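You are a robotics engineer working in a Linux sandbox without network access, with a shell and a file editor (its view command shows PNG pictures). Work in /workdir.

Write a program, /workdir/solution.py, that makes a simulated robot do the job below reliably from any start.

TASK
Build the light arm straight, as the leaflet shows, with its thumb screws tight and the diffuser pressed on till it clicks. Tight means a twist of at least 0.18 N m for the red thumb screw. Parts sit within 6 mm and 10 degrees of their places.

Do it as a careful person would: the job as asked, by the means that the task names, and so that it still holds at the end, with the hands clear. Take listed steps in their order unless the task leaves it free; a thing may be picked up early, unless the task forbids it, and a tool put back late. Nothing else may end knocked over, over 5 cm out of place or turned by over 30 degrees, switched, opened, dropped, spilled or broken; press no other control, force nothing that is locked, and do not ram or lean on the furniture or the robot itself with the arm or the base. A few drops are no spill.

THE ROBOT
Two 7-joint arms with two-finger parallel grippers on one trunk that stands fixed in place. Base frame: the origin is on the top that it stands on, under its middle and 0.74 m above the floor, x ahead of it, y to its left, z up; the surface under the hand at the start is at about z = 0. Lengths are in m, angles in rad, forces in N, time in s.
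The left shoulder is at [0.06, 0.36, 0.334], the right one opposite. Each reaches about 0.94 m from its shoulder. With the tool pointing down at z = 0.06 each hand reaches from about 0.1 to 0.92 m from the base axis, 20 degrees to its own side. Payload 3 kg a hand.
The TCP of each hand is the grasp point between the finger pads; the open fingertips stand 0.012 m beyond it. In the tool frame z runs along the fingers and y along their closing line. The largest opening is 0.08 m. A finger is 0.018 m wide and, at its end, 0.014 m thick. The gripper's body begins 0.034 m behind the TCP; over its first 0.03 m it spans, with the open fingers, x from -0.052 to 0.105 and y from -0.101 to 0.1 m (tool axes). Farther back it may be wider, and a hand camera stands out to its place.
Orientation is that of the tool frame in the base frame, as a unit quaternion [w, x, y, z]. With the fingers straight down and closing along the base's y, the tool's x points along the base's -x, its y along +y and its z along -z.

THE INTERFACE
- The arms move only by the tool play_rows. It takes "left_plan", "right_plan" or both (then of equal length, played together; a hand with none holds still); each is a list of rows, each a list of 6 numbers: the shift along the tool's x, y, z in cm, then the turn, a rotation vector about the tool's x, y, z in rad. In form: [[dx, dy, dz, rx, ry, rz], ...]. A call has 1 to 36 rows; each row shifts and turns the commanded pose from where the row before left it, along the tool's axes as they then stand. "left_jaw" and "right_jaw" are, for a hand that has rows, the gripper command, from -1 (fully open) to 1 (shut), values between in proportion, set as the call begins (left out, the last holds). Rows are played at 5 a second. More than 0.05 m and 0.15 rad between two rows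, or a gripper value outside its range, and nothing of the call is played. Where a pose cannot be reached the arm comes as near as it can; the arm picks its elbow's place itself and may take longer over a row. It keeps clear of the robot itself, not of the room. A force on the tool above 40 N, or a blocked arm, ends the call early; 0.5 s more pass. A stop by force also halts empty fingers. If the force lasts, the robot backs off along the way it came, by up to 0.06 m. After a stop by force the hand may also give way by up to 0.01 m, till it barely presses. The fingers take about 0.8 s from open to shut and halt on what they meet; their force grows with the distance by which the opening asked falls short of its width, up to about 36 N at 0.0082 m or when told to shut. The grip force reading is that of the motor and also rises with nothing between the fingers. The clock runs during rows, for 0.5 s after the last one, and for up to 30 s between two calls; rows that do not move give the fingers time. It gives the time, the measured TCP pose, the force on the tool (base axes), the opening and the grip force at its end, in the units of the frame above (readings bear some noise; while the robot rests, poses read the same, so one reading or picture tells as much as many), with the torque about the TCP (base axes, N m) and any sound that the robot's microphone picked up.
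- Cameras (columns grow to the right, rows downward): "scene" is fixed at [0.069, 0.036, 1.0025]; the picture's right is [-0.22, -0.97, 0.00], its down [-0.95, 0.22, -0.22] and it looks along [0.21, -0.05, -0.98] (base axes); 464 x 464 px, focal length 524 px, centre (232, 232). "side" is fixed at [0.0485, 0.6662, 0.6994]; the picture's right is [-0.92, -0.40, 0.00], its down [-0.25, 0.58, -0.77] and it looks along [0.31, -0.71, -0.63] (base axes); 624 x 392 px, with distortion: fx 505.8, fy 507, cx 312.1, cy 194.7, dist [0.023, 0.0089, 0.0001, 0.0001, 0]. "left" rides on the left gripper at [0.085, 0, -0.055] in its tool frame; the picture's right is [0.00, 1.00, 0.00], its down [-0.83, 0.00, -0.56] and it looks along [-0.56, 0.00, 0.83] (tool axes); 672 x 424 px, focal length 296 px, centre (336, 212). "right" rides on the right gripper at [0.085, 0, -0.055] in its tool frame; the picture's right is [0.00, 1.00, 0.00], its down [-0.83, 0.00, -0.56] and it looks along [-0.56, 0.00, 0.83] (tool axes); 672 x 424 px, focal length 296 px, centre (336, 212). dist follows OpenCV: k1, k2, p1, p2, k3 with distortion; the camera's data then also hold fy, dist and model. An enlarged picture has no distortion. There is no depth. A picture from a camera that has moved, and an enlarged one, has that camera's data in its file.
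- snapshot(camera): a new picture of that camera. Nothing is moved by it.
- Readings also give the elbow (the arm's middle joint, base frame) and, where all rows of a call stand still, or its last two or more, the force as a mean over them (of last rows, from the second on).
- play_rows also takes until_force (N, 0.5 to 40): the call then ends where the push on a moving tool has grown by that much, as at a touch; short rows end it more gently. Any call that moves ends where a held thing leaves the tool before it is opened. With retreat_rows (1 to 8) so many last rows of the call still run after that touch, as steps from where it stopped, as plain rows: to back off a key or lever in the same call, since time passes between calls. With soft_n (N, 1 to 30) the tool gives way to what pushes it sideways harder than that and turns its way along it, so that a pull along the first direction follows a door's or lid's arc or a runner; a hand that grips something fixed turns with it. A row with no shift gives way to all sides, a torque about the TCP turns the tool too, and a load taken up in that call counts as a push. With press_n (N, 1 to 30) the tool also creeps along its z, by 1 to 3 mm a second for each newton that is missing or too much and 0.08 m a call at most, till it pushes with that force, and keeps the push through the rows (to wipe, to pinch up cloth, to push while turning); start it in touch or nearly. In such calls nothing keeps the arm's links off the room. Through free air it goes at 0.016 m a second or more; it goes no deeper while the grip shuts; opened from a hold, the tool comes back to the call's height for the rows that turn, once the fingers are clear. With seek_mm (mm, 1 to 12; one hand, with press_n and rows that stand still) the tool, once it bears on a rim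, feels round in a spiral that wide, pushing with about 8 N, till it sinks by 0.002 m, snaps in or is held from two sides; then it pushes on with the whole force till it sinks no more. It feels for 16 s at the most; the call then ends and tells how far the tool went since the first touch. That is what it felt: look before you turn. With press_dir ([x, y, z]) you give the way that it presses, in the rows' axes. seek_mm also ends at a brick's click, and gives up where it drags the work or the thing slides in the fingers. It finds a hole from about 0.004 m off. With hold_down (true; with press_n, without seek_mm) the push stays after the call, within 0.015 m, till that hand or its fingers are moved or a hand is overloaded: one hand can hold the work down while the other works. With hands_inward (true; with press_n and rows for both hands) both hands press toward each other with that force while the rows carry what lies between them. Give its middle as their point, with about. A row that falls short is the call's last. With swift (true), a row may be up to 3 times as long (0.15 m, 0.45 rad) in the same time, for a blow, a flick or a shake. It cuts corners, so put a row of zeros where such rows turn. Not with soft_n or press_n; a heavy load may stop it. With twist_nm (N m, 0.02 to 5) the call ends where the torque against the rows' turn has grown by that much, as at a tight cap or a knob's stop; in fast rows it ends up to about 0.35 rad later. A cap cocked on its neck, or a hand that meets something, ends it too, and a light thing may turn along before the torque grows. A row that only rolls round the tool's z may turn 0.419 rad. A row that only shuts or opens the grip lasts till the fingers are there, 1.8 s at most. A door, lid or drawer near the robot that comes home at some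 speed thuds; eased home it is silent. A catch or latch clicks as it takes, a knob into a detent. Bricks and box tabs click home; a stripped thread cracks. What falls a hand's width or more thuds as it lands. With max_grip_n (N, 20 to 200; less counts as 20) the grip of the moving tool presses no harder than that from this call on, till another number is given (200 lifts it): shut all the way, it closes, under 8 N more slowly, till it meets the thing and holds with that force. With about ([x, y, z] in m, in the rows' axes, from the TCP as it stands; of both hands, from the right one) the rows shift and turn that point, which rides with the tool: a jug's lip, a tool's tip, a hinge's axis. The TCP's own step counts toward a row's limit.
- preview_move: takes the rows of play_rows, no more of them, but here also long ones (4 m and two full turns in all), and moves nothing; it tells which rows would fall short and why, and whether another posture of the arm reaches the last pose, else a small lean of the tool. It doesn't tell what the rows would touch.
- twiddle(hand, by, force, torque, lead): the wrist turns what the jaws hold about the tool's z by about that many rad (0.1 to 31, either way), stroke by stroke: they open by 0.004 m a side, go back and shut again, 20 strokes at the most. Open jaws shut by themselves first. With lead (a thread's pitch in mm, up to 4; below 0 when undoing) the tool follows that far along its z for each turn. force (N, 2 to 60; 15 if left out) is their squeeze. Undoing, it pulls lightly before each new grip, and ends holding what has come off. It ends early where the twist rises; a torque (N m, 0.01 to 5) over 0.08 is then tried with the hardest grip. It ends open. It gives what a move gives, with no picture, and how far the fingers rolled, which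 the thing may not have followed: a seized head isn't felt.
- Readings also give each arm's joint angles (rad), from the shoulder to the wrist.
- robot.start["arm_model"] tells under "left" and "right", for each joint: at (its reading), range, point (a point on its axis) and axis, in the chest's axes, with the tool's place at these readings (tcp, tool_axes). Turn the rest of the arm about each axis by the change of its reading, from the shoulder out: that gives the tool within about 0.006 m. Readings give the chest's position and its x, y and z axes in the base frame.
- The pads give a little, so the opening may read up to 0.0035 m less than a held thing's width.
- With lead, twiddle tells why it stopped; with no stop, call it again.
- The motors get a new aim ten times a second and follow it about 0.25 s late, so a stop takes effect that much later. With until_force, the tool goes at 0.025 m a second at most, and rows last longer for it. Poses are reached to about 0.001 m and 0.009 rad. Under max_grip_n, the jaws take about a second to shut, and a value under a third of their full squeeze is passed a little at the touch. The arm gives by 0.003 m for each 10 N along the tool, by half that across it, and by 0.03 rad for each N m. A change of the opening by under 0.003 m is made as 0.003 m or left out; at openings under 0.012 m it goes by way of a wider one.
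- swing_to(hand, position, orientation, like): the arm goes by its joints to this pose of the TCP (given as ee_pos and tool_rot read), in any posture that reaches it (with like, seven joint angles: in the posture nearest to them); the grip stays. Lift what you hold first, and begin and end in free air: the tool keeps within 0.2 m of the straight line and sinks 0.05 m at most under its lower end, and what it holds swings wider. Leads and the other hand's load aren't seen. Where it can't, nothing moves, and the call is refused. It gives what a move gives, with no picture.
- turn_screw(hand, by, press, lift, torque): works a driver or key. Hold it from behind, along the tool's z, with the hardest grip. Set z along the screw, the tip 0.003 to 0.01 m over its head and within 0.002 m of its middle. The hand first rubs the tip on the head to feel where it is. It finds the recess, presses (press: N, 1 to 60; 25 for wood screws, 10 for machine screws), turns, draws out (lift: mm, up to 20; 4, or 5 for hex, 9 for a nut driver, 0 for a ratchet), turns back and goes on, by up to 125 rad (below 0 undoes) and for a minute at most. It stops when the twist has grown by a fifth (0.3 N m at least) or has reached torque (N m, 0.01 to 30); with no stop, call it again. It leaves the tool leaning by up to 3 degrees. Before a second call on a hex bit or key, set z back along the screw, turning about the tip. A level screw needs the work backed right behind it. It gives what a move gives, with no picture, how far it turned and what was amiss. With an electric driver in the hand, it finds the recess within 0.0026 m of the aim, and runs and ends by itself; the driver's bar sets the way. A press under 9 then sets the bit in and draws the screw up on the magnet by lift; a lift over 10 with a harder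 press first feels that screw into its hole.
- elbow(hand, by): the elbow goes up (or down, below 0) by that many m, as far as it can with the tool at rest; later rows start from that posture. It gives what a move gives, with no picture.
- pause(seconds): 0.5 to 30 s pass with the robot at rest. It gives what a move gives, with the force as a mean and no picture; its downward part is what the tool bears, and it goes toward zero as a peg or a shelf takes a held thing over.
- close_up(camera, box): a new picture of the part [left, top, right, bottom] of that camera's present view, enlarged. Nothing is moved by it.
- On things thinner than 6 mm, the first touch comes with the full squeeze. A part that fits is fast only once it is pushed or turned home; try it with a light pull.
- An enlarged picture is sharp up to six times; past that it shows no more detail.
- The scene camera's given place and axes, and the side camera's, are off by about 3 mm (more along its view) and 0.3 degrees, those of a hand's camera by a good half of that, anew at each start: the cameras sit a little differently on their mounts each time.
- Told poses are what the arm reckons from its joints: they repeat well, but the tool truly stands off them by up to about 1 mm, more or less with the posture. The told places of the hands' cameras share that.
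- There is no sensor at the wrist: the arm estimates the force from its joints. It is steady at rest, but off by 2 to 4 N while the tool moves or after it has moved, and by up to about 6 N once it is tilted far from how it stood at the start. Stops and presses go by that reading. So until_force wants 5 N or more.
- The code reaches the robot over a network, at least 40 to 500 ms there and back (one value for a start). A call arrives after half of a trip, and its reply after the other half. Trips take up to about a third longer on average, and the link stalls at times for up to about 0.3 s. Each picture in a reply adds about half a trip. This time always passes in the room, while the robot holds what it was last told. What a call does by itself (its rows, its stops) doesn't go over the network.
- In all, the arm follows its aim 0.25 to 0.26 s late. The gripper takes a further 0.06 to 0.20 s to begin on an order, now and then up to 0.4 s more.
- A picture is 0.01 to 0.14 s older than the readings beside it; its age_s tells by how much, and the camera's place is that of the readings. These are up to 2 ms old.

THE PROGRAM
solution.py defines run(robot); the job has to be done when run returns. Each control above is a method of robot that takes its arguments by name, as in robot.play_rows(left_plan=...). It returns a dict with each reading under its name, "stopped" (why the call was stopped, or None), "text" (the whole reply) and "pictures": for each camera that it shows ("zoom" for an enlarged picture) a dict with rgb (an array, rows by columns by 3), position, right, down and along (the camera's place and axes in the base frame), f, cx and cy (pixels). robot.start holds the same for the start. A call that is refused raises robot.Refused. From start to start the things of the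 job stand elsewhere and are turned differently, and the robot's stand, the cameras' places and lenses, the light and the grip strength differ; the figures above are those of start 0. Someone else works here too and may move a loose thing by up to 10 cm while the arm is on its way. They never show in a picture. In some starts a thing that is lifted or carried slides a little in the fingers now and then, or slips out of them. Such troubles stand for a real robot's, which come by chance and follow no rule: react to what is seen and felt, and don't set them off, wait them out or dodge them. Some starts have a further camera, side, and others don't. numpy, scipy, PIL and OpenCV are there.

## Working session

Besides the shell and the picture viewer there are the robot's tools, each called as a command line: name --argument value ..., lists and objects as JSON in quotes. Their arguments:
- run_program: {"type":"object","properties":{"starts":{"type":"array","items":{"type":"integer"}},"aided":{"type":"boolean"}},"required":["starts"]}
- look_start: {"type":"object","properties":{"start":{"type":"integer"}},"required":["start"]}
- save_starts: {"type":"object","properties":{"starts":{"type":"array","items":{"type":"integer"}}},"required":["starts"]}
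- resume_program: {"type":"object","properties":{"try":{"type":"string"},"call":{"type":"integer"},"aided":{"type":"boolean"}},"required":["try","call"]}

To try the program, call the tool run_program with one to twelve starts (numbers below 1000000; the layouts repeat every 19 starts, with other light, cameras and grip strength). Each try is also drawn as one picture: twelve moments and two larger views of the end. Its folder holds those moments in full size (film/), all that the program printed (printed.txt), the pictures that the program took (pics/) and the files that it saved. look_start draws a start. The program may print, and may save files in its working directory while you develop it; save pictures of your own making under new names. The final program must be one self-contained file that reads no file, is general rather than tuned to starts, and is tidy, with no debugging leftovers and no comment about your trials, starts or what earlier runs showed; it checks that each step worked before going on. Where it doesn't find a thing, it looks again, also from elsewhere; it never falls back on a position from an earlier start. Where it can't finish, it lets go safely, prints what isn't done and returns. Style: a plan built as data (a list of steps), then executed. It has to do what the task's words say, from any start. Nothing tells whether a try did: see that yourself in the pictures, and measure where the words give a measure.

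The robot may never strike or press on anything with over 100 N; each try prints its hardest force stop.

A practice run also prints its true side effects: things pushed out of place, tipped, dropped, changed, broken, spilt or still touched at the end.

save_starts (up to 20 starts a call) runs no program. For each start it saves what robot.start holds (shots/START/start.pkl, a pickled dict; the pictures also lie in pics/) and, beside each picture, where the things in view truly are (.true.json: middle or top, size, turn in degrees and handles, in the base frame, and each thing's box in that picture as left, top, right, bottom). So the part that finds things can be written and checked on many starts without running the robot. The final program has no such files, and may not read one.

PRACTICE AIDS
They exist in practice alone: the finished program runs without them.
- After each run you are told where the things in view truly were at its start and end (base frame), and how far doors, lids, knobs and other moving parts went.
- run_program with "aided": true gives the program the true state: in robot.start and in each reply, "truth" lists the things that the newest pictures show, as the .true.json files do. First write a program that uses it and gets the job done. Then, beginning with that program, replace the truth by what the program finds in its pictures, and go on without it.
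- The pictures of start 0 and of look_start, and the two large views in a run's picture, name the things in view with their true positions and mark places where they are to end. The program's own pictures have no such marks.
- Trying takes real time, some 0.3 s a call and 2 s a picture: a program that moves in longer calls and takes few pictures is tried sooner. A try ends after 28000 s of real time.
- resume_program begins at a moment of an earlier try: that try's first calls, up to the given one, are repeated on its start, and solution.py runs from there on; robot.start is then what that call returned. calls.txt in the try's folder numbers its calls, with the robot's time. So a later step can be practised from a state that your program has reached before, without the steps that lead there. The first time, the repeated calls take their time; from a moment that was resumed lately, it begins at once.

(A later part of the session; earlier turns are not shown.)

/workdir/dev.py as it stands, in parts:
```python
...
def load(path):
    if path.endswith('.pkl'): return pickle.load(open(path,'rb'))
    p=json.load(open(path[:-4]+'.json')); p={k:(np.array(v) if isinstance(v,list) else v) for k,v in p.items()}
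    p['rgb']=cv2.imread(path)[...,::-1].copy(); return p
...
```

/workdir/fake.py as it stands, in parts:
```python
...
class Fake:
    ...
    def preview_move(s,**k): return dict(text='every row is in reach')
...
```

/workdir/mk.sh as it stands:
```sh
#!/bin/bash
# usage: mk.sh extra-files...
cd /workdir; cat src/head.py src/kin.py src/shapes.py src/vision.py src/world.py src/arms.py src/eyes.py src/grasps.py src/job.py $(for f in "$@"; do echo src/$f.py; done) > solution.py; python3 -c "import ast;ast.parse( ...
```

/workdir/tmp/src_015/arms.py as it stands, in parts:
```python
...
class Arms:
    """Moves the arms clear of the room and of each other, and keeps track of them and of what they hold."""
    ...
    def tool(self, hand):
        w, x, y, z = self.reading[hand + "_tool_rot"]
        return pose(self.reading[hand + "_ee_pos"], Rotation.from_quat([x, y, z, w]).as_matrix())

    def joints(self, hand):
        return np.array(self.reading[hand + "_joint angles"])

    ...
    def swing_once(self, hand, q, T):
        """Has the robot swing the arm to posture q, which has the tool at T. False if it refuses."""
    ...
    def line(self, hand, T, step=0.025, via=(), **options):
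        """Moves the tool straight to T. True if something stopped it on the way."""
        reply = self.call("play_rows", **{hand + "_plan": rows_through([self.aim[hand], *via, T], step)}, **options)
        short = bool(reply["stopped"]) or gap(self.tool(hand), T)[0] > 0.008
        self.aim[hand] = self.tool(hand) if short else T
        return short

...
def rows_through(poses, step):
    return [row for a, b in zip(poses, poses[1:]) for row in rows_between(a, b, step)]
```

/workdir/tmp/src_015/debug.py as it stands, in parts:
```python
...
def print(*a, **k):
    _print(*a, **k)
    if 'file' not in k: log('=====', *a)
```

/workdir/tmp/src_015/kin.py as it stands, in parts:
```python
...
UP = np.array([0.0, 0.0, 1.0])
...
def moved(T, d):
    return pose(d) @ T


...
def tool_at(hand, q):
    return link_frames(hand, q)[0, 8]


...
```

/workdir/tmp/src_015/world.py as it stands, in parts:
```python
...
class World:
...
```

```bash
cd /workdir; sed -n '560,592p;605,625p' runs/015_start22/log.txt | grep -v "pause\|identify .* 0.[0-4]" | cut -c1-330; grep -h "head pan" runs/015_start*/log.txt | sort | uniq -c; grep -l "head pan" runs/*/log.txt; cat src/kin.py | sed -n 60,143p
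```

```text
  view 86 right f 649
HELD True red thumb screw share 0.96 (1) [226.65 181.98 109.69] yaw 48.84 up [ 0.845 -0.533 -0.043] moved [ 0.73 -0.1  -0.66] 4.8deg hold [22.58  0.32 10.33] axis [ 0.969 -0.006  0.246] [0.1s cpu]
MEETING right 6 spread 104 [-0.71  0.6  -0.35] [0.1s cpu]
   798.4 swing_to right {} -> [351.6  -5.7 211.2] F[-1.1, 1.7, -3.3] w 0.0087 gf 27 q[0.35 0.24 0.15 2.29 1.04 1.45 0.58] (4.1s)
  view 87 right f 640
HELD True red thumb screw share 0.96 (1) [339.2    4.46 228.47] yaw -2.06 up [ 0.488 -0.303  0.819] moved [ 0.97 -1.41  0.02] 0.2deg hold [22.   -0.18  8.85] axis [ 0.968 -0.008  0.249] [0.1s cpu]
   800.8 play_rows left {'left_plan': 1, 'left_jaw': 0.015000000000000124} -> [420.7 389.2 329.6] F[0.9, -1.8, -1.1] w 0.0397 gf 0  (1.2s)
   803.8 swing_to left {} -> [311.2  27.3 280.8] F[2.0, -2.4, 1.2] w 0.0397 gf 0 q[ 0.88 -0.48 -0.06  2.9  -0.77  0.15  0.86] (3.3s)
  view 88 left f 1337
OFFERED True red thumb screw share 0.95 (1) [337.32   6.02 228.16] yaw -0.91 up [ 0.503 -0.323  0.802] moved [-1.54  1.15  0.07] 1.8deg [0.1s cpu]
   807.4 play_rows left {'left_plan': 2, 'until_force': 10} -> [326.5  15.6 247. ] F[1.8, -2.6, 2.2] w 0.0397 gf 0  (2.5s)
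  view 89 left f 982
OFFERED True red thumb screw share 0.96 (1) [337.14   6.66 228.08] yaw -0.80 up [ 0.505 -0.328  0.798] moved [-0.15  0.42 -0.01] 0.4deg [0.1s cpu]
   810.1 play_rows left {'left_plan': 1, 'until_force': 10} -> [335.9   8.3 232.1] F[-1.6, -1.3, 3.2] w 0.0397 gf 0  (2.0s)
   811.1 play_rows left {'left_plan': 2} -> [336.3   8.2 231.1] F[-0.5, -1.3, 2.3] w 0.0397 gf 0  (1.2s)
   812.1 play_rows left {'left_plan': 2} -> [335.3   7.6 230.6] F[0.1, -2.3, 1.0] w 0.0397 gf 0  (1.2s)
   813.3 play_rows left {'left_plan': 1, 'left_jaw': 1.0, 'max_grip_n': 200} -> [335.4   7.6 230.6] F[0.0, -2.3, 0.9] w 0.0242 gf 27  (1.4s)
   814.3 play_rows right {'right_plan': 1, 'right_jaw': 0.4325000000000001} -> [351.6  -5.7 211. ] F[-1.2, 1.5, -3.0] w 0.0229 gf 0  (1.1s)
   816.1 play_rows right {'right_plan': 6} -> [394.5 -42.4 232.3] F[-1.7, 3.0, -2.9] w 0.0229 gf 0  (2.0s)
   818.2 swing_to right {} -> [ 420.3 -380.   330.1] F[1.4, 0.2, -0.9] w 0.0229 gf 0 q[-0.04 -0.58 -0.01  2.64 -0.    1.09 -0.06] (2.5s)
  view 90 left f 757
HELD True red thumb screw share 0.98 (1) [336.98   6.4  228.07] yaw -0.79 up [ 0.505 -0.329  0.798] moved [-0.04  0.11  0.28] 0.2deg hold [-0.06  0.09  3.22] axis [ 0.001  0.001 -1.   ] [0.1s cpu]
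FETCHED left tool [363.7  11.4  62. ] z [ 0.  0. -1.] y [ 1.   -0.05  0.  ] lean 0 open 39 cost 0.28 | grasp [-0.1 -0.   3.2] z [-0.  0. -1.] w 24.7 [2.8s cpu]
   REFUSED swing_to {'hand': 'left', 'position': array([0.364, 0.011, 0.115]), 'orientation': [9.53696877340779e-05, 0.7250631228542839, 0.6886817222143827, 0.0009717351738861528], 'like': array([ 0.528,  0.174,  0.309,  2.526, -0.125,  0.452, -0.677])} it found no way there; nothing moved
   REFUSED swing_to {'hand': 'left', 'position': array([ 0.313, -0.027,  0.15 ]), 'orientation': [0.13106983563750504, 0.5290386203507478, 0.837224063673815, 0.04466210439330782], 'like': array([ 0.371,  0.06 ,  0.59 ,  2.61 , -0.687,  0.344,  0.464])} it found no way there; nothing moved
   REFUSED swing_to {'hand': 'left', 'position': array([0.418, 0.107, 0.121]), 'orientation': [0.13993179283214638, 0.5065405574467672, 0.8462836231630716, 0.08740587041088267], 'like': array([ 0.468,  0.091,  0.055,  2.664, -1.053,  0.2  ,  0.463])} it found no way there; nothing moved
   REFUSED swing_to {'hand': 'left', 'position': array([0.42, 0.39, 0.33]), 'orientation': [-0.0, 0.0, 1.0, -0.0], 'like': array([-0.071, -0.582, -0.012,  2.639, -0.007,  1.085, -0.077])} it found no way there; nothing moved
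   REFUSED swing_to {'hand': 'left', 'position': array([0.515, 0.2  , 0.39 ]), 'orientation': [0.37157667511133174, 0.12388737788414997, 0.9049679086092483, 0.16617995216511874], 'like': array([ 0.063, -0.496,  0.312,  2.612, -0.856,  0.456,  0.799])} it found no way there; nothing moved
   REFUSED swing_to {'hand': 'left', 'position': array([0.604, 0.253, 0.39 ]), 'orientation': [0.24973428442342666, 0.0043705417884105525, 0.9323585972992955, 0.261383112671965], 'like': array([ 0.252, -0.146,  0.097,  2.216, -0.857,  0.928,  0.826])} it found no way there; nothing moved
===== Trying to stand the third thumb screw in its joint: the left arm finds no way there
SURVEY
   REFUSED swing_to {'hand': 'left', 'position': array([0.42, 0.39, 0.33]), 'orientation': [-0.0, 0.0, 1.0, -0.0], 'like': array([-0.071, -0.582, -0.012,  2.639, -0.007,  1.085, -0.077])} it found no way there; nothing moved
   823.3 swing_to left {} -> [451.4  61.  273.9] F[0.6, -1.8, 1.5] w 0.0242 gf 27 q[ 0.16 -0.24  0.47  2.6  -1.49  0.29  1.26] (1.8s)
   826.2 swing_to left {} -> [420.2 390.7 330.3] F[2.0, -1.0, -0.4] w 0.0242 gf 27 q[-0.07 -0.58 -0.02  2.64 -0.    1.09 -0.08] (3.5s)
  view 91 scene f 814
  view 92 scene f 817
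SURVEYED thumb [421. 391. 305.]; diffuser [226.  82.  17.] [0.3s cpu]
FETCHED left tool [363.7  11.4  62. ] z [ 0.  0. -1.] y [ 1.   -0.05  0.  ] lean 0 open 39 cost 0.38 | grasp [-0.1 -0.   3.2] z [-0.  0. -1.] w 24.7 [0.1s cpu]
   831.7 swing_to left {} -> [363.7  11.8 114.5] F[0.5, -1.1, -0.2] w 0.0242 gf 27 q[ 1.06  0.17 -0.2   2.53  0.07  0.44 -0.81] (3.7s)
  view 93 left f 1084
REFIT True video lamp share 0.84 (1) [363.79 -28.45   8.36] yaw -89.74 up [-0.003 -0.003  1.   ] moved [-0.16  0.22  0.14] 0.1deg [0.1s cpu]
  view 94 left f 830
REFIT True short gold arm share 0.76 (6) [363.72  38.05   8.08] yaw -91.30 up [-0.    -0.011  1.   ] moved [ 0.21 -0.2   0.28] 1.0deg [0.5s cpu]
     misfit 0.64 mm 0.41 deg [0.0s cpu]
    424          >> head pan, tilt: [0.112, 1.131]
runs/015_start29/log.txt
    z = unit(z)
    x = unit(np.asarray(x, float) - np.dot(x, z) * z)
    return pose(p, np.column_stack([x, np.cross(z, x), z]))


def tool_down(p, heading):
    """Fingers straight down, the hand's camera looking along this heading."""
    return frame(p, -UP, [-np.cos(heading), -np.sin(heading), 0])


# ---------------------------------------------------------------- kinematics
# The left arm is the mirror image of the right one.
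DH_A = (0, 0, 0, 0.0825, -0.0825, 0, 0.088)
DH_D = (0.333, 0, 0.316, 0, 0.384, 0, 0)
DH_TWIST = np.pi / 2 * np.array([0, -1, 1, 1, -1, 1, 1])
JOINT_SIGN = np.array([1, 1, 1, -1, 1, -1, 1])
JOINT_ZERO = np.array([0, 0, 0, 0, 0, np.pi, np.pi / 4])
JOINT_LOW = np.array([-2.862, -1.727, -2.862, 0.105, -2.862, -0.575, -3.647])
JOINT_HIGH = np.array([2.862, 1.727, 2.862, 3.036, 2.862, 3.124, 2.076])
ARM_BASE = pose([0.06, -0.36, 0.001])
FLANGE = pose([0, 0, 0.207]) @ turn(z=3 * np.pi / 4)
MIRROR = np.diag([1.0, -1.0, 1.0, 1.0])


def joint_frame(i, angle):
    c, s = np.cos(angle), np.sin(angle)
    ca, sa = np.cos(DH_TWIST[i]), np.sin(DH_TWIST[i])
    T = np.zeros((len(angle), 4, 4))
    T[:, 0, 0], T[:, 0, 1], T[:, 0, 3] = c, -s, DH_A[i]
    T[:, 1, 0], T[:, 1, 1], T[:, 1, 2], T[:, 1, 3] = s * ca, c * ca, -sa, -sa * DH_D[i]
    T[:, 2, 0], T[:, 2, 1], T[:, 2, 2], T[:, 2, 3] = s * sa, c * sa, ca, ca * DH_D[i]
    T[:, 3, 3] = 1
    return T


def link_frames(hand, q):
    """Frames of the base, the seven links and the tool for each row of q."""
    angle = np.atleast_2d(q) * JOINT_SIGN + JOINT_ZERO
    frames = [np.broadcast_to(ARM_BASE, (len(angle), 4, 4))]
    for i in range(7):
        frames.append(frames[-1] @ joint_frame(i, angle[:, i]))
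    frames = np.stack(frames + [frames[-1] @ FLANGE], 1)
    if hand == "left":
        frames = MIRROR @ frames
        frames[:, 8] = frames[:, 8] @ MIRROR
    return frames


def tool_at(hand, q):
    return link_frames(hand, q)[0, 8]


def postures(hand, T, last_joint=None):
    """All joint vectors (elbow bent the usual way) that put the tool at T."""
    if hand == "left":
        T = MIRROR @ T @ MIRROR
    if last_joint is None:
        last_joint = np.arange(JOINT_LOW[6], JOINT_HIGH[6], 0.03)
    a7 = np.tile(last_joint + JOINT_ZERO[6], 2)
    branch = np.repeat([1.0, -1.0], len(last_joint))
    F6 = inv(ARM_BASE) @ T @ inv(FLANGE) @ np.linalg.inv(joint_frame(6, a7))
    to_shoulder = np.einsum("nji,nj->ni", F6[:, :3, :3], [0, 0, DH_D[0]] - F6[:, :3, 3])
    upper, fore = np.hypot(DH_D[2], DH_A[3]), np.hypot(DH_D[4], DH_A[3])
    with np.errstate(invalid="ignore"):
        inner = np.arccos((upper ** 2 + fore ** 2 - (to_shoulder ** 2).sum(1)) / (2 * upper * fore))
        a4 = inner + np.arctan2(DH_D[2], DH_A[3]) + np.arctan2(DH_D[4], DH_A[3]) - 2 * np.pi
        across = DH_A[3] * (1 - np.cos(a4)) - DH_D[2] * np.sin(a4)
        along = DH_A[3] * np.sin(a4) - DH_D[2] * np.cos(a4) - DH_D[4]
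        x, y, z = to_shoulder.T
        a6 = np.arctan2(x, y) + branch * np.arccos(along / np.hypot(x, y))
    a5 = np.arctan2(z / across, (x * np.cos(a6) - y * np.sin(a6)) / across)
    ok = np.isfinite(a6)
    F6, a4, a5, a6, a7 = F6[ok], a4[ok], a5[ok], a6[ok], a7[ok]
    lower = joint_frame(3, a4) @ joint_frame(4, a5) @ joint_frame(5, a6)
    R3 = F6[:, :3, :3] @ lower[:, :3, :3].transpose(0, 2, 1)
    found = []
    for s in (1, -1):
        a1 = np.arctan2(s * R3[:, 1, 2], s * R3[:, 0, 2])
        a2 = s * np.arccos(np.clip(R3[:, 2, 2], -1, 1))
        a3 = np.arctan2(s * R3[:, 2, 1], -s * R3[:, 2, 0])
        found.append((np.column_stack([a1, a2, a3, a4, a5, a6, a7]) - JOINT_ZERO) * JOINT_SIGN)
    middle = (JOINT_LOW + JOINT_HIGH) / 2
    q = middle + wrap(np.vstack(found) - middle)
    return q[((q > JOINT_LOW) & (q < JOINT_HIGH)).all(1)]
```

View /workdir/runs/015_start29/film.png

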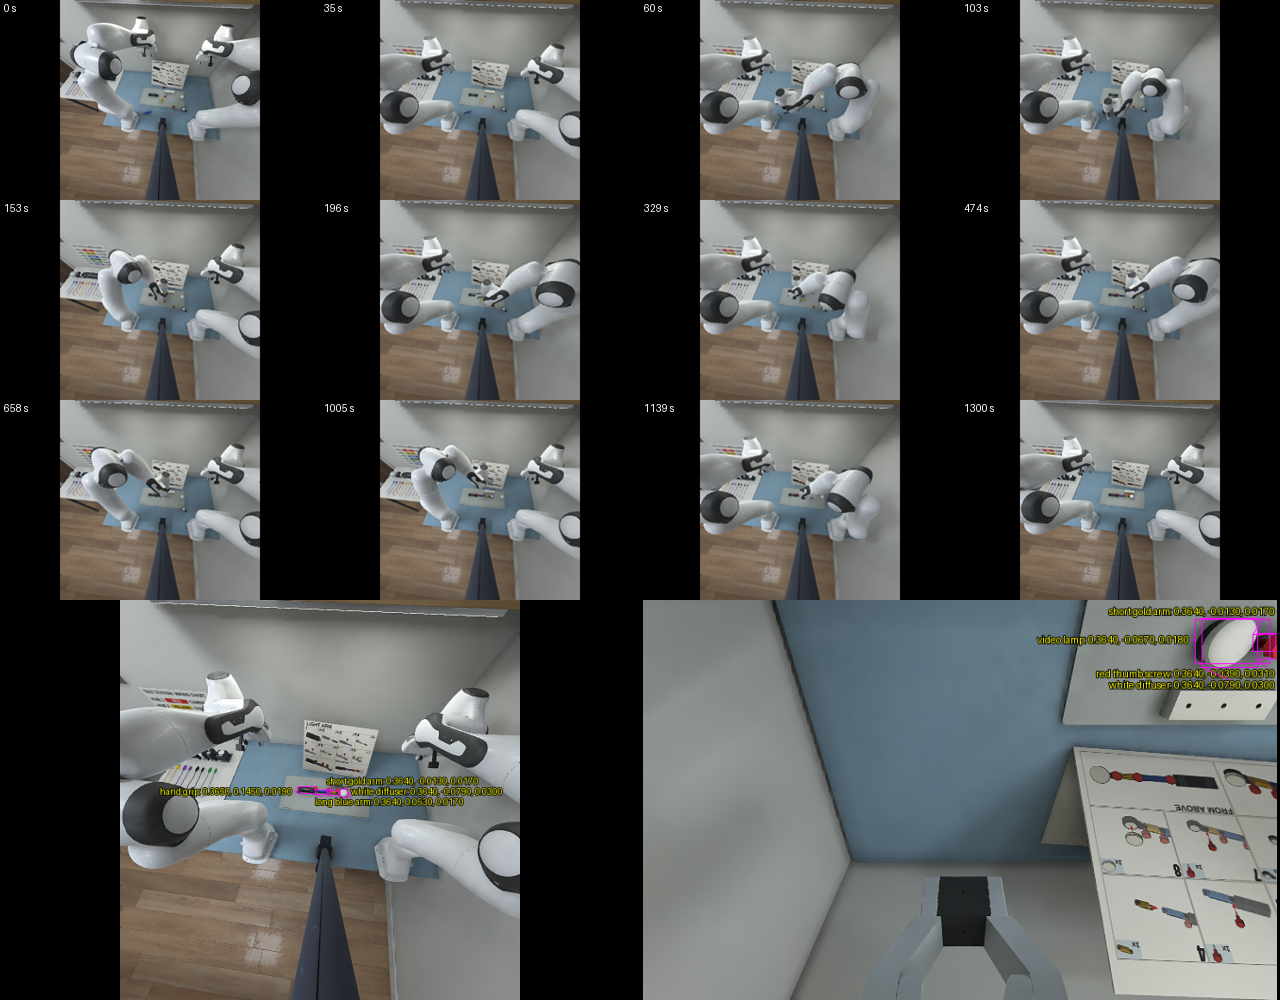

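```bash
cd /workdir; grep -v "pause\|identify .* 0.[0-4]\|head pan" runs/015_start29/log.txt | sed -n '20,75p' | cut -c1-250; grep -n "6[67]\.[0-9] s\|871\.[0-9] s" runs/015_start29/calls.txt; python3 - <<'EOF'
import pickle
for n in (88,89,90):
    r=pickle.load(open(f'/workdir/runs/015_start22/v{n:03d}.pkl','rb'))['reading']; print(r['left_joint angles'])
EOF
```

```text
  view 6 scene f 844
SURVEYED thumb [362.   1.  31.]; thumb [492.  30.  24.]; blue [133. 185.   9.]; gold [297.  49.  19.]; thumb [ 224. -117.   14.]; lamp [ 213. -233.   15.]; diffuser [ 379. -210.   21.] [2.4s cpu]
INSPECT red thumb screw [361.72   1.01   8.02] yaw -6.18 up [-0.009  0.004 -1.   ]
    27.5 swing_to left {} -> [396.2  21.1 120.1] F[-0.2, -0.6, 0.2] w 0.0801 gf 0 q[ 0.46  0.2   0.32  2.48 -0.14  0.49 -1.73] (2.4s)
  view 7 left f 1197
  view 8 left f 1230
     identify short gold arm 0.94 [301.26  47.53   8.09] yaw 165.57 up [-0.002 -0.004  1.   ]
INSPECTED [1.3s cpu]
PICKING red thumb screw aside: right tool [365.3   0.2  36.3] z [-0.01 -0.   -1.  ] y [-0.33  0.94  0.  ] lean 1 open 24 cost 0.29 | grasp [  0.  -0. -28.] z [-0.  0.  1.] w 10.0 [0.2s cpu]
    34.8 swing_to left {} -> [420.  389.6 330. ] F[-0.1, -1.5, 1.0] w 0.0801 gf 0 q[-0.07 -0.58 -0.01  2.64 -0.01  1.08 -0.07] (2.3s)
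    37.0 swing_to right {} -> [365.1   0.5 115.4] F[-0.9, -1.6, 0.6] w 0.0801 gf 0 q[ 0.62  0.19  0.23  2.49 -0.09  0.48  0.59] (1.4s)
    38.7 play_rows right {'right_plan': 1, 'right_jaw': 0.4} -> [365.3   0.1 115.4] F[-1.0, -1.4, 0.5] w 0.0247 gf 0  (0.9s)
  view 9 right f 1509
REFIT True red thumb screw share 0.96 (1) [363.34   1.36   8.81] yaw -4.72 up [ 0.007 -0.004 -1.   ] moved [-2.11  1.1   0.54] 1.1deg [0.1s cpu]
    41.2 play_rows right {'right_plan': 1} -> [363.2   1.2 115.2] F[0.2, -1.2, 0.8] w 0.0247 gf 0  (0.7s)
    45.0 play_rows right {'right_plan': 4, 'until_force': 10} -> [363.    1.1  37.2] F[-1.5, -0.2, 1.5] w 0.0247 gf 0  (2.5s)
    46.3 play_rows right {'right_plan': 1, 'right_jaw': 1.0, 'max_grip_n': 200} -> [362.9   1.   36.8] F[-1.2, -0.1, 2.0] w 0.0000 gf 26  (0.9s)
    47.8 play_rows right {'right_plan': 1, 'right_jaw': 0.38250000000000006} -> [362.9   1.   36.8] F[-1.3, -0.2, 1.8] w 0.0250 gf 0  (0.8s)
    49.9 play_rows right {'right_plan': 7} -> [362.8   1.  115.1] F[-1.2, 0.1, -1.5] w 0.0250 gf 0  (1.2s)
===== Trying to slide the long blue arm into the grip: the right hand did not get hold of the red thumb screw
SURVEY
    52.2 swing_to right {} -> [ 419.9 -379.8  330.3] F[0.1, 0.5, -1.2] w 0.0250 gf 0 q[-0.03 -0.58 -0.02  2.64 -0.01  1.09 -0.04] (1.4s)
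  view 10 scene f 836
     identify long blue arm 0.89 [132.66 185.6   -0.16] yaw 112.87 up [-0.  0.  1.]
     identify short gold arm 0.87 [297.28  50.01   9.66] yaw 165.99 up [-0.026 -0.115  0.993]
  view 11 scene f 844
SURVEYED thumb [288.   2.  31.]; thumb [492.  29.  24.]; blue [133. 186.   9.]; gold [297.  49.  18.]; thumb [ 224. -117.   14.]; lamp [ 213. -233.   15.]; diffuser [ 379. -210.   21.] [2.1s cpu]
INSPECT long blue arm [132.66 185.6   -0.16] yaw 112.87 up [-0.  0.  1.]
    60.3 swing_to right {} -> [172.7 185.9 119.9] F[-0.5, -0.4, -0.3] w 0.0250 gf 0 q[ 0.71  0.45  0.65  2.18 -0.46  0.65 -1.46] (2.1s)
  view 12 right f 1151
INSPECTED [1.0s cpu]
PICKING long blue arm goal: right tool [134.2 186.5  14.9] z [-0. -0. -1.] y [ 0.92  0.39 -0.  ] lean 0 open 29 cost 0.97 | grasp [ 0.   0.  14.8] z [ 0.  0. -1.] w 15.4 [0.4s cpu]
    64.7 swing_to right {} -> [231.2 197.8 103.5] F[-1.8, -0.2, -0.4] w 0.0250 gf 0 q[ 0.55  0.57  0.69  2.13 -0.54  0.55 -2.04] (1.7s)
    67.0 swing_to right {} -> [134.5 186.7 114.8] F[-0.8, -0.4, 0.9] w 0.0250 gf 0 q[ 0.47  0.62  0.96  2.17 -0.78  0.75 -3.15] (1.4s)
    68.2 swing_to right {} -> [177.2 206.1 113.5] F[-1.6, -1.8, -0.5] w 0.0250 gf 0 q[ 0.4   0.69  0.96  2.12 -0.85  0.69 -3.1 ] (0.6s)
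    69.4 swing_to right {} -> [134.5 186.8 114.7] F[-2.0, -0.8, -0.4] w 0.0250 gf 0 q[ 0.31  0.82  1.15  2.14 -1.01  0.9  -3.02] (0.7s)
    70.8 swing_to right {} -> [194.3 201.  162.2] F[-2.3, -0.8, -0.3] w 0.0250 gf 0 q[ 0.2   0.76  1.24  2.11 -1.12  0.96 -2.89] (0.7s)
    72.1 swing_to right {} -> [133.8 186.7 114.8] F[-0.3, 0.1, 0.3] w 0.0250 gf 0 q[ 0.22  1.04  1.3   2.12 -1.22  1.09 -2.93] (0.8s)
===== Trying to slide the long blue arm into the grip: the right arm finds no way there
SURVEY
    74.2 swing_to right {} -> [253.2  64.7 128.9] F[-1.8, 0.5, 0.5] w 0.0250 gf 0 q[ 0.01  0.48  1.19  2.38 -0.94  0.94 -2.22] (1.1s)
    76.4 swing_to right {} -> [ 432.9 -236.2  161.7] F[-2.9, 1.3, 1.5] w 0.0250 gf 0 q[ 0.05  0.06  0.46  2.5  -0.61  1.08 -1.21] (1.4s)
    78.9 swing_to right {} -> [ 419.9 -380.2  330.4] F[-0.7, -0.1, -1.1] w 0.0250 gf 0 q[-0.04 -0.59 -0.01  2.64 -0.01  1.08 -0.05] (1.5s)
  view 13 scene f 836
     identify long blue arm 0.88 [132.63 185.63  -0.16] yaw 112.91 up [-0.  0.  1.]
  view 14 scene f 844
SURVEYED thumb [288.   2.  31.]; thumb [505.  26.   8.]; blue [133. 186.   9.]; gold [298.  49.  19.]; thumb [ 224. -117.   14.]; lamp [ 213. -233.   15.]; diffuser [ 379. -210.   21.] [2.1s cpu]
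INSPECT long blue arm [132.63 185.63  -0.16] yaw 112.91 up [-0.  0.  1.]
    87.4 swing_to right {} -> [166.5 205.8 119.9] F[0.6, -1.5, -0.3] w 0.0250 gf 0 q[ 0.72  0.51  0.66  2.11 -0.5   0.68 -1.95] (2.4s)
  view 15 right f 1093
     identify long blue arm 0.99 [134.23 186.29  -0.03] yaw 112.83 up [-0. -0.  1.]
INSPECTED [1.0s cpu]
PICKING long blue arm goal: right tool [134.8 184.9  17.1] z [-0.07  0.16 -0.98] y [-0.92 -0.39 -0.  ] lean 10 open 29 cost 0.74 | grasp [-1.5  0.  17.1] z [ 0.17  0.   -0.98] w 15.4 [0.5s cpu]
    93.1 swing_to right {} -> [190.5 161.9  98.5] F[-1.9, 0.2, 1.0] w 0.0250 gf 0 q[ 0.63  0.47  0.66  2.25 -0.56  0.57 -0.5 ] (2.4s)
    94.4 swing_to right {} -> [135.3 184.9 115.2] F[1.1, -0.8, -0.4] w 0.0250 gf 0 q[ 0.58  0.48  0.78  2.3  -0.57  0.42 -0.18] (0.9s)
    95.7 play_rows right {'right_plan': 1, 'right_jaw': 0.2649999999999999} -> [134.7 185.  115. ] F[1.0, -0.8, -0.5] w 0.0291 gf 0  (0.6s)
49:49 67.0 s swing_to
50:50 67.2 s preview_move
117:117 166.2 s swing_to
118:118 167.5 s pause
119:119 167.7 s close_up
297:297 566.6 s swing_to
298:298 567.7 s pause
299:299 567.9 s close_up
364:364 666.0 s pause
365:365 666.2 s close_up
366:366 667.4 s play_rows
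400:400 867.0 s pause
401:401 867.2 s close_up
402:402 871.3 s swing_to
403:403 871.5 s preview_move
464:464 967.0 s play_rows
538:538 1067.7 s swing_to
539:539 1067.8 s preview_move
571:571 1266.0 s play_rows
572:572 1267.2 s pause
573:573 1267.4 s close_up
[0.88, -0.482, -0.058, 2.904, -0.771, 0.152, 0.86]
[0.401, -0.314, 0.337, 2.827, -1.094, -0.07, 1.169]
[0.063, -0.216, 0.639, 2.651, -1.724, -0.106, 1.798]
```

```bash
cd /workdir; grep -n " 81[89]\.[0-9] s\| 82[0-3]\.[0-9] s" runs/015_start22/calls.txt | head -8; cat > src/e10.py <<'EOF'


def run(robot):
    arms = Arms(robot, World())
    if robot.start["time_s"] < 100:
        hand = "right"
        print(arms.joints(hand))
        T = arms.tool(hand)
        for depth in (0.02, 0.05, 0.1):
            print(depth, robot.preview_move(right_plan=rows_through([T, moved(T, -depth * UP)], 0.03))["text"][:900])
        arms.line(hand, moved(T, -0.07 * UP))
        print(arms.joints(hand), arms.tool(hand)[:3, 3])
        return
    hand = "left"
    q0 = arms.joints(hand); T0 = arms.tool(hand)
    print(q0)
    def attempt(q, name):
        ok = arms.swing_once(hand, q, tool_at(hand, q))
        print(name, np.round(q, 2), ok, np.round(arms.joints(hand), 2))
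        return ok
    target = np.array([0.528, 0.174, 0.309, 2.526, -0.125, 0.452, -0.677])
    cands = [("far", target), ("half", (q0 + target) / 2), ("q6 big", q0 + 0.7 * np.eye(7)[5]), ("quarter", (3 * q0 + target) / 4),
             ("q6 small", q0 + 0.3 * np.eye(7)[5]), ("q7", q0 - 0.5 * np.eye(7)[6]), ("q5", q0 + 0.4 * np.eye(7)[4]), ("q1", q0 + 0.2 * np.eye(7)[0])]
    for name, q in cands:
        if attempt(q, name):
            if not attempt(q0, "back"):
                break
    print("elbow", robot.elbow(hand=hand, by=0.05)["left_joint angles"])
EOF
./mk.sh e10
```

```text
391:391 818.2 s swing_to
392:392 819.3 s pause
393:393 819.4 s close_up
394:394 823.3 s swing_to
2001 solution.py
```

resume_program --try "015_start29" --call 49

```text
start 29: the program ran to its end; ended at 69 s after 4 calls; force stops 0; side effects: none; picture: runs/016_start29/film.png
truly, at the start (base frame, m): long blue arm middle [0.135, 0.186, 0.009], turned 113.0 degrees; short gold arm middle [0.3, 0.049, 0.017], turned 165.0 degrees; video lamp middle [0.215, -0.233, 0.015], turned 57.0 degrees; red thumb screw middle [0.496, 0.031, 0.023], turned 0.0 degrees; red thumb screw middle [0.364, 0.001, 0.031], turned -95.0 degrees; red thumb screw middle [0.226, -0.117, 0.014], turned -125.0 degrees; white diffuser middle [0.38, -0.21, 0.016], turned 175.0 degrees; light arm leaflet middle [0.611, -0.014, 0.133], turned -95.0 degrees; hand grip middle [0.365, 0.146, 0.019], turned -90.0 degrees
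truly, at the end (base frame, m): long blue arm middle [0.135, 0.186, 0.009], turned 113.0 degrees; short gold arm middle [0.3, 0.049, 0.017], turned 165.0 degrees; video lamp middle [0.215, -0.233, 0.015], turned 57.0 degrees; red thumb screw middle [0.496, 0.031, 0.023], turned 0.0 degrees; red thumb screw middle [0.29, 0.001, 0.031], turned -93.0 degrees; red thumb screw middle [0.226, -0.117, 0.014], turned -125.0 degrees; white diffuser middle [0.38, -0.21, 0.016], turned 175.0 degrees; hand grip middle [0.365, 0.146, 0.019], turned -90.0 degrees; light arm board middle [0.345, 0.03, 0.008], turned -90.0 degrees; screw holder middle [0.433, -0.05, 0.019], turned -90.0 degrees
[ 0.468  0.623  0.962  2.168 -0.78   0.747 -3.154]
0.02 right hand would fall short: row 1 (row 1: the arm would meet the robot's body; short by 0.009 m and 0.0 rad; no clear posture reaches the last pose from here; it does with the tool turned by [0.105, 0.244, 0.0] rad about the base axes)
0.05 right hand would fall short: row 1, 2 (row 1: the arm would meet the robot's body; short by 0.014 m and 0.0 rad; no clear posture reaches the last pose from here; it does with the tool turned by [0.244, 0.105, 0.0] rad about the base axes)
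0.1 right hand would fall short: row 1, 2, 3, 4 (row 1: the arm would meet the robot's body; short by 0.014 m and 0.0 rad; no clear posture reaches the last pose from here; it does with the tool turned by [0.192, 0.489, 0.0] rad about the base axes)
[ 0.489  0.644  0.934  2.162 -0.805  0.733 -3.136] [0.1342 0.1867 0.1035]
```

resume_program --try "015_start22" --call 393

```text
start 22: the program ran to its end; ended at 837 s after 15 calls; force stops 0; side effects: arm screw0 is still touched; picture: runs/017_start22/film.png
truly, at the start (base frame, m): long blue arm middle [0.274, 0.31, 0.017], turned -143.0 degrees; short gold arm middle [0.333, -0.005, 0.017], turned 177.0 degrees; video lamp middle [0.224, -0.115, 0.018], turned 26.0 degrees; red thumb screw middle [0.38, 0.05, 0.021], turned -174.0 degrees; red thumb screw middle [0.449, 0.119, 0.017], turned -8.0 degrees; red thumb screw middle [0.335, -0.139, 0.017], turned 97.0 degrees; white diffuser middle [0.228, 0.082, 0.016], turned -127.0 degrees; light arm leaflet middle [0.613, 0.111, 0.133], turned -88.0 degrees; screw holder middle [0.433, 0.0, 0.019], turned -90.0 degrees; hand grip middle [0.365, 0.196, 0.019], turned -90.0 degrees; light arm board middle [0.345, 0.08, 0.008], turned -90.0 degrees
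truly, at the end (base frame, m): long blue arm middle [0.365, 0.102, 0.017], turned -90.0 degrees; short gold arm middle [0.364, 0.037, 0.017], turned -91.0 degrees; video lamp middle [0.365, -0.017, 0.018], turned -90.0 degrees; red thumb screw middle [0.348, -0.002, 0.21], turned 125.0 degrees; red thumb screw middle [0.365, 0.143, 0.031], turned 65.0 degrees; red thumb screw middle [0.365, 0.062, 0.031], turned -100.0 degrees; white diffuser middle [0.227, 0.082, 0.016], turned -127.0 degrees; screw holder middle [0.432, 0.0, 0.019], turned -90.0 degrees; light arm board middle [0.345, 0.08, 0.008], turned -90.0 degrees; hand grip middle [0.365, 0.195, 0.019], turned -90.0 degrees; light arm leaflet middle [0.613, 0.111, 0.133], turned -88.0 degrees
[ 0.063 -0.216  0.639  2.651 -1.724 -0.106  1.798]
far [ 0.53  0.17  0.31  2.53 -0.12  0.45 -0.68] False [ 0.06 -0.22  0.64  2.65 -1.72 -0.11  1.8 ]
half [ 0.3  -0.02  0.47  2.59 -0.92  0.17  0.56] False [ 0.06 -0.22  0.64  2.65 -1.72 -0.11  1.8 ]
q6 big [ 0.06 -0.22  0.64  2.65 -1.72  0.59  1.8 ] True [ 0.07 -0.22  0.63  2.65 -1.72  0.6   1.8 ]
back [ 0.06 -0.22  0.64  2.65 -1.72 -0.11  1.8 ] True [ 0.16 -0.2   0.54  2.66 -1.7  -0.08  1.77]
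quarter [ 0.18 -0.12  0.56  2.62 -1.32  0.03  1.18] True [ 0.18 -0.12  0.56  2.62 -1.36  0.03  1.21]
back [ 0.06 -0.22  0.64  2.65 -1.72 -0.11  1.8 ] True [ 0.07 -0.22  0.63  2.65 -1.75 -0.1   1.82]
q6 small [ 0.06 -0.22  0.64  2.65 -1.72  0.19  1.8 ] True [ 0.08 -0.21  0.62  2.65 -1.72  0.19  1.78]
back [ 0.06 -0.22  0.64  2.65 -1.72 -0.11  1.8 ] True [ 0.13 -0.21  0.58  2.66 -1.71 -0.09  1.77]
q7 [ 0.06 -0.22  0.64  2.65 -1.72 -0.11  1.3 ] True [ 0.03 -0.23  0.67  2.66 -1.66 -0.12  1.25]
back [ 0.06 -0.22  0.64  2.65 -1.72 -0.11  1.8 ] True [ 0.12 -0.21  0.58  2.66 -1.7  -0.1   1.77]
q5 [ 0.06 -0.22  0.64  2.65 -1.32 -0.11  1.8 ] True [ 0.04 -0.22  0.66  2.66 -1.29 -0.11  1.76]
back [ 0.06 -0.22  0.64  2.65 -1.72 -0.11  1.8 ] True [ 0.11 -0.21  0.59  2.66 -1.7  -0.1   1.77]
q1 [ 0.26 -0.22  0.64  2.65 -1.72 -0.11  1.8 ] True [ 0.25 -0.22  0.65  2.65 -1.72 -0.11  1.8 ]
back [ 0.06 -0.22  0.64  2.65 -1.72 -0.11  1.8 ] True [ 0.15 -0.2   0.55  2.66 -1.7  -0.09  1.76]
elbow [0.152, -0.206, 0.548, 2.66, -1.7, -0.093, 1.759]
```

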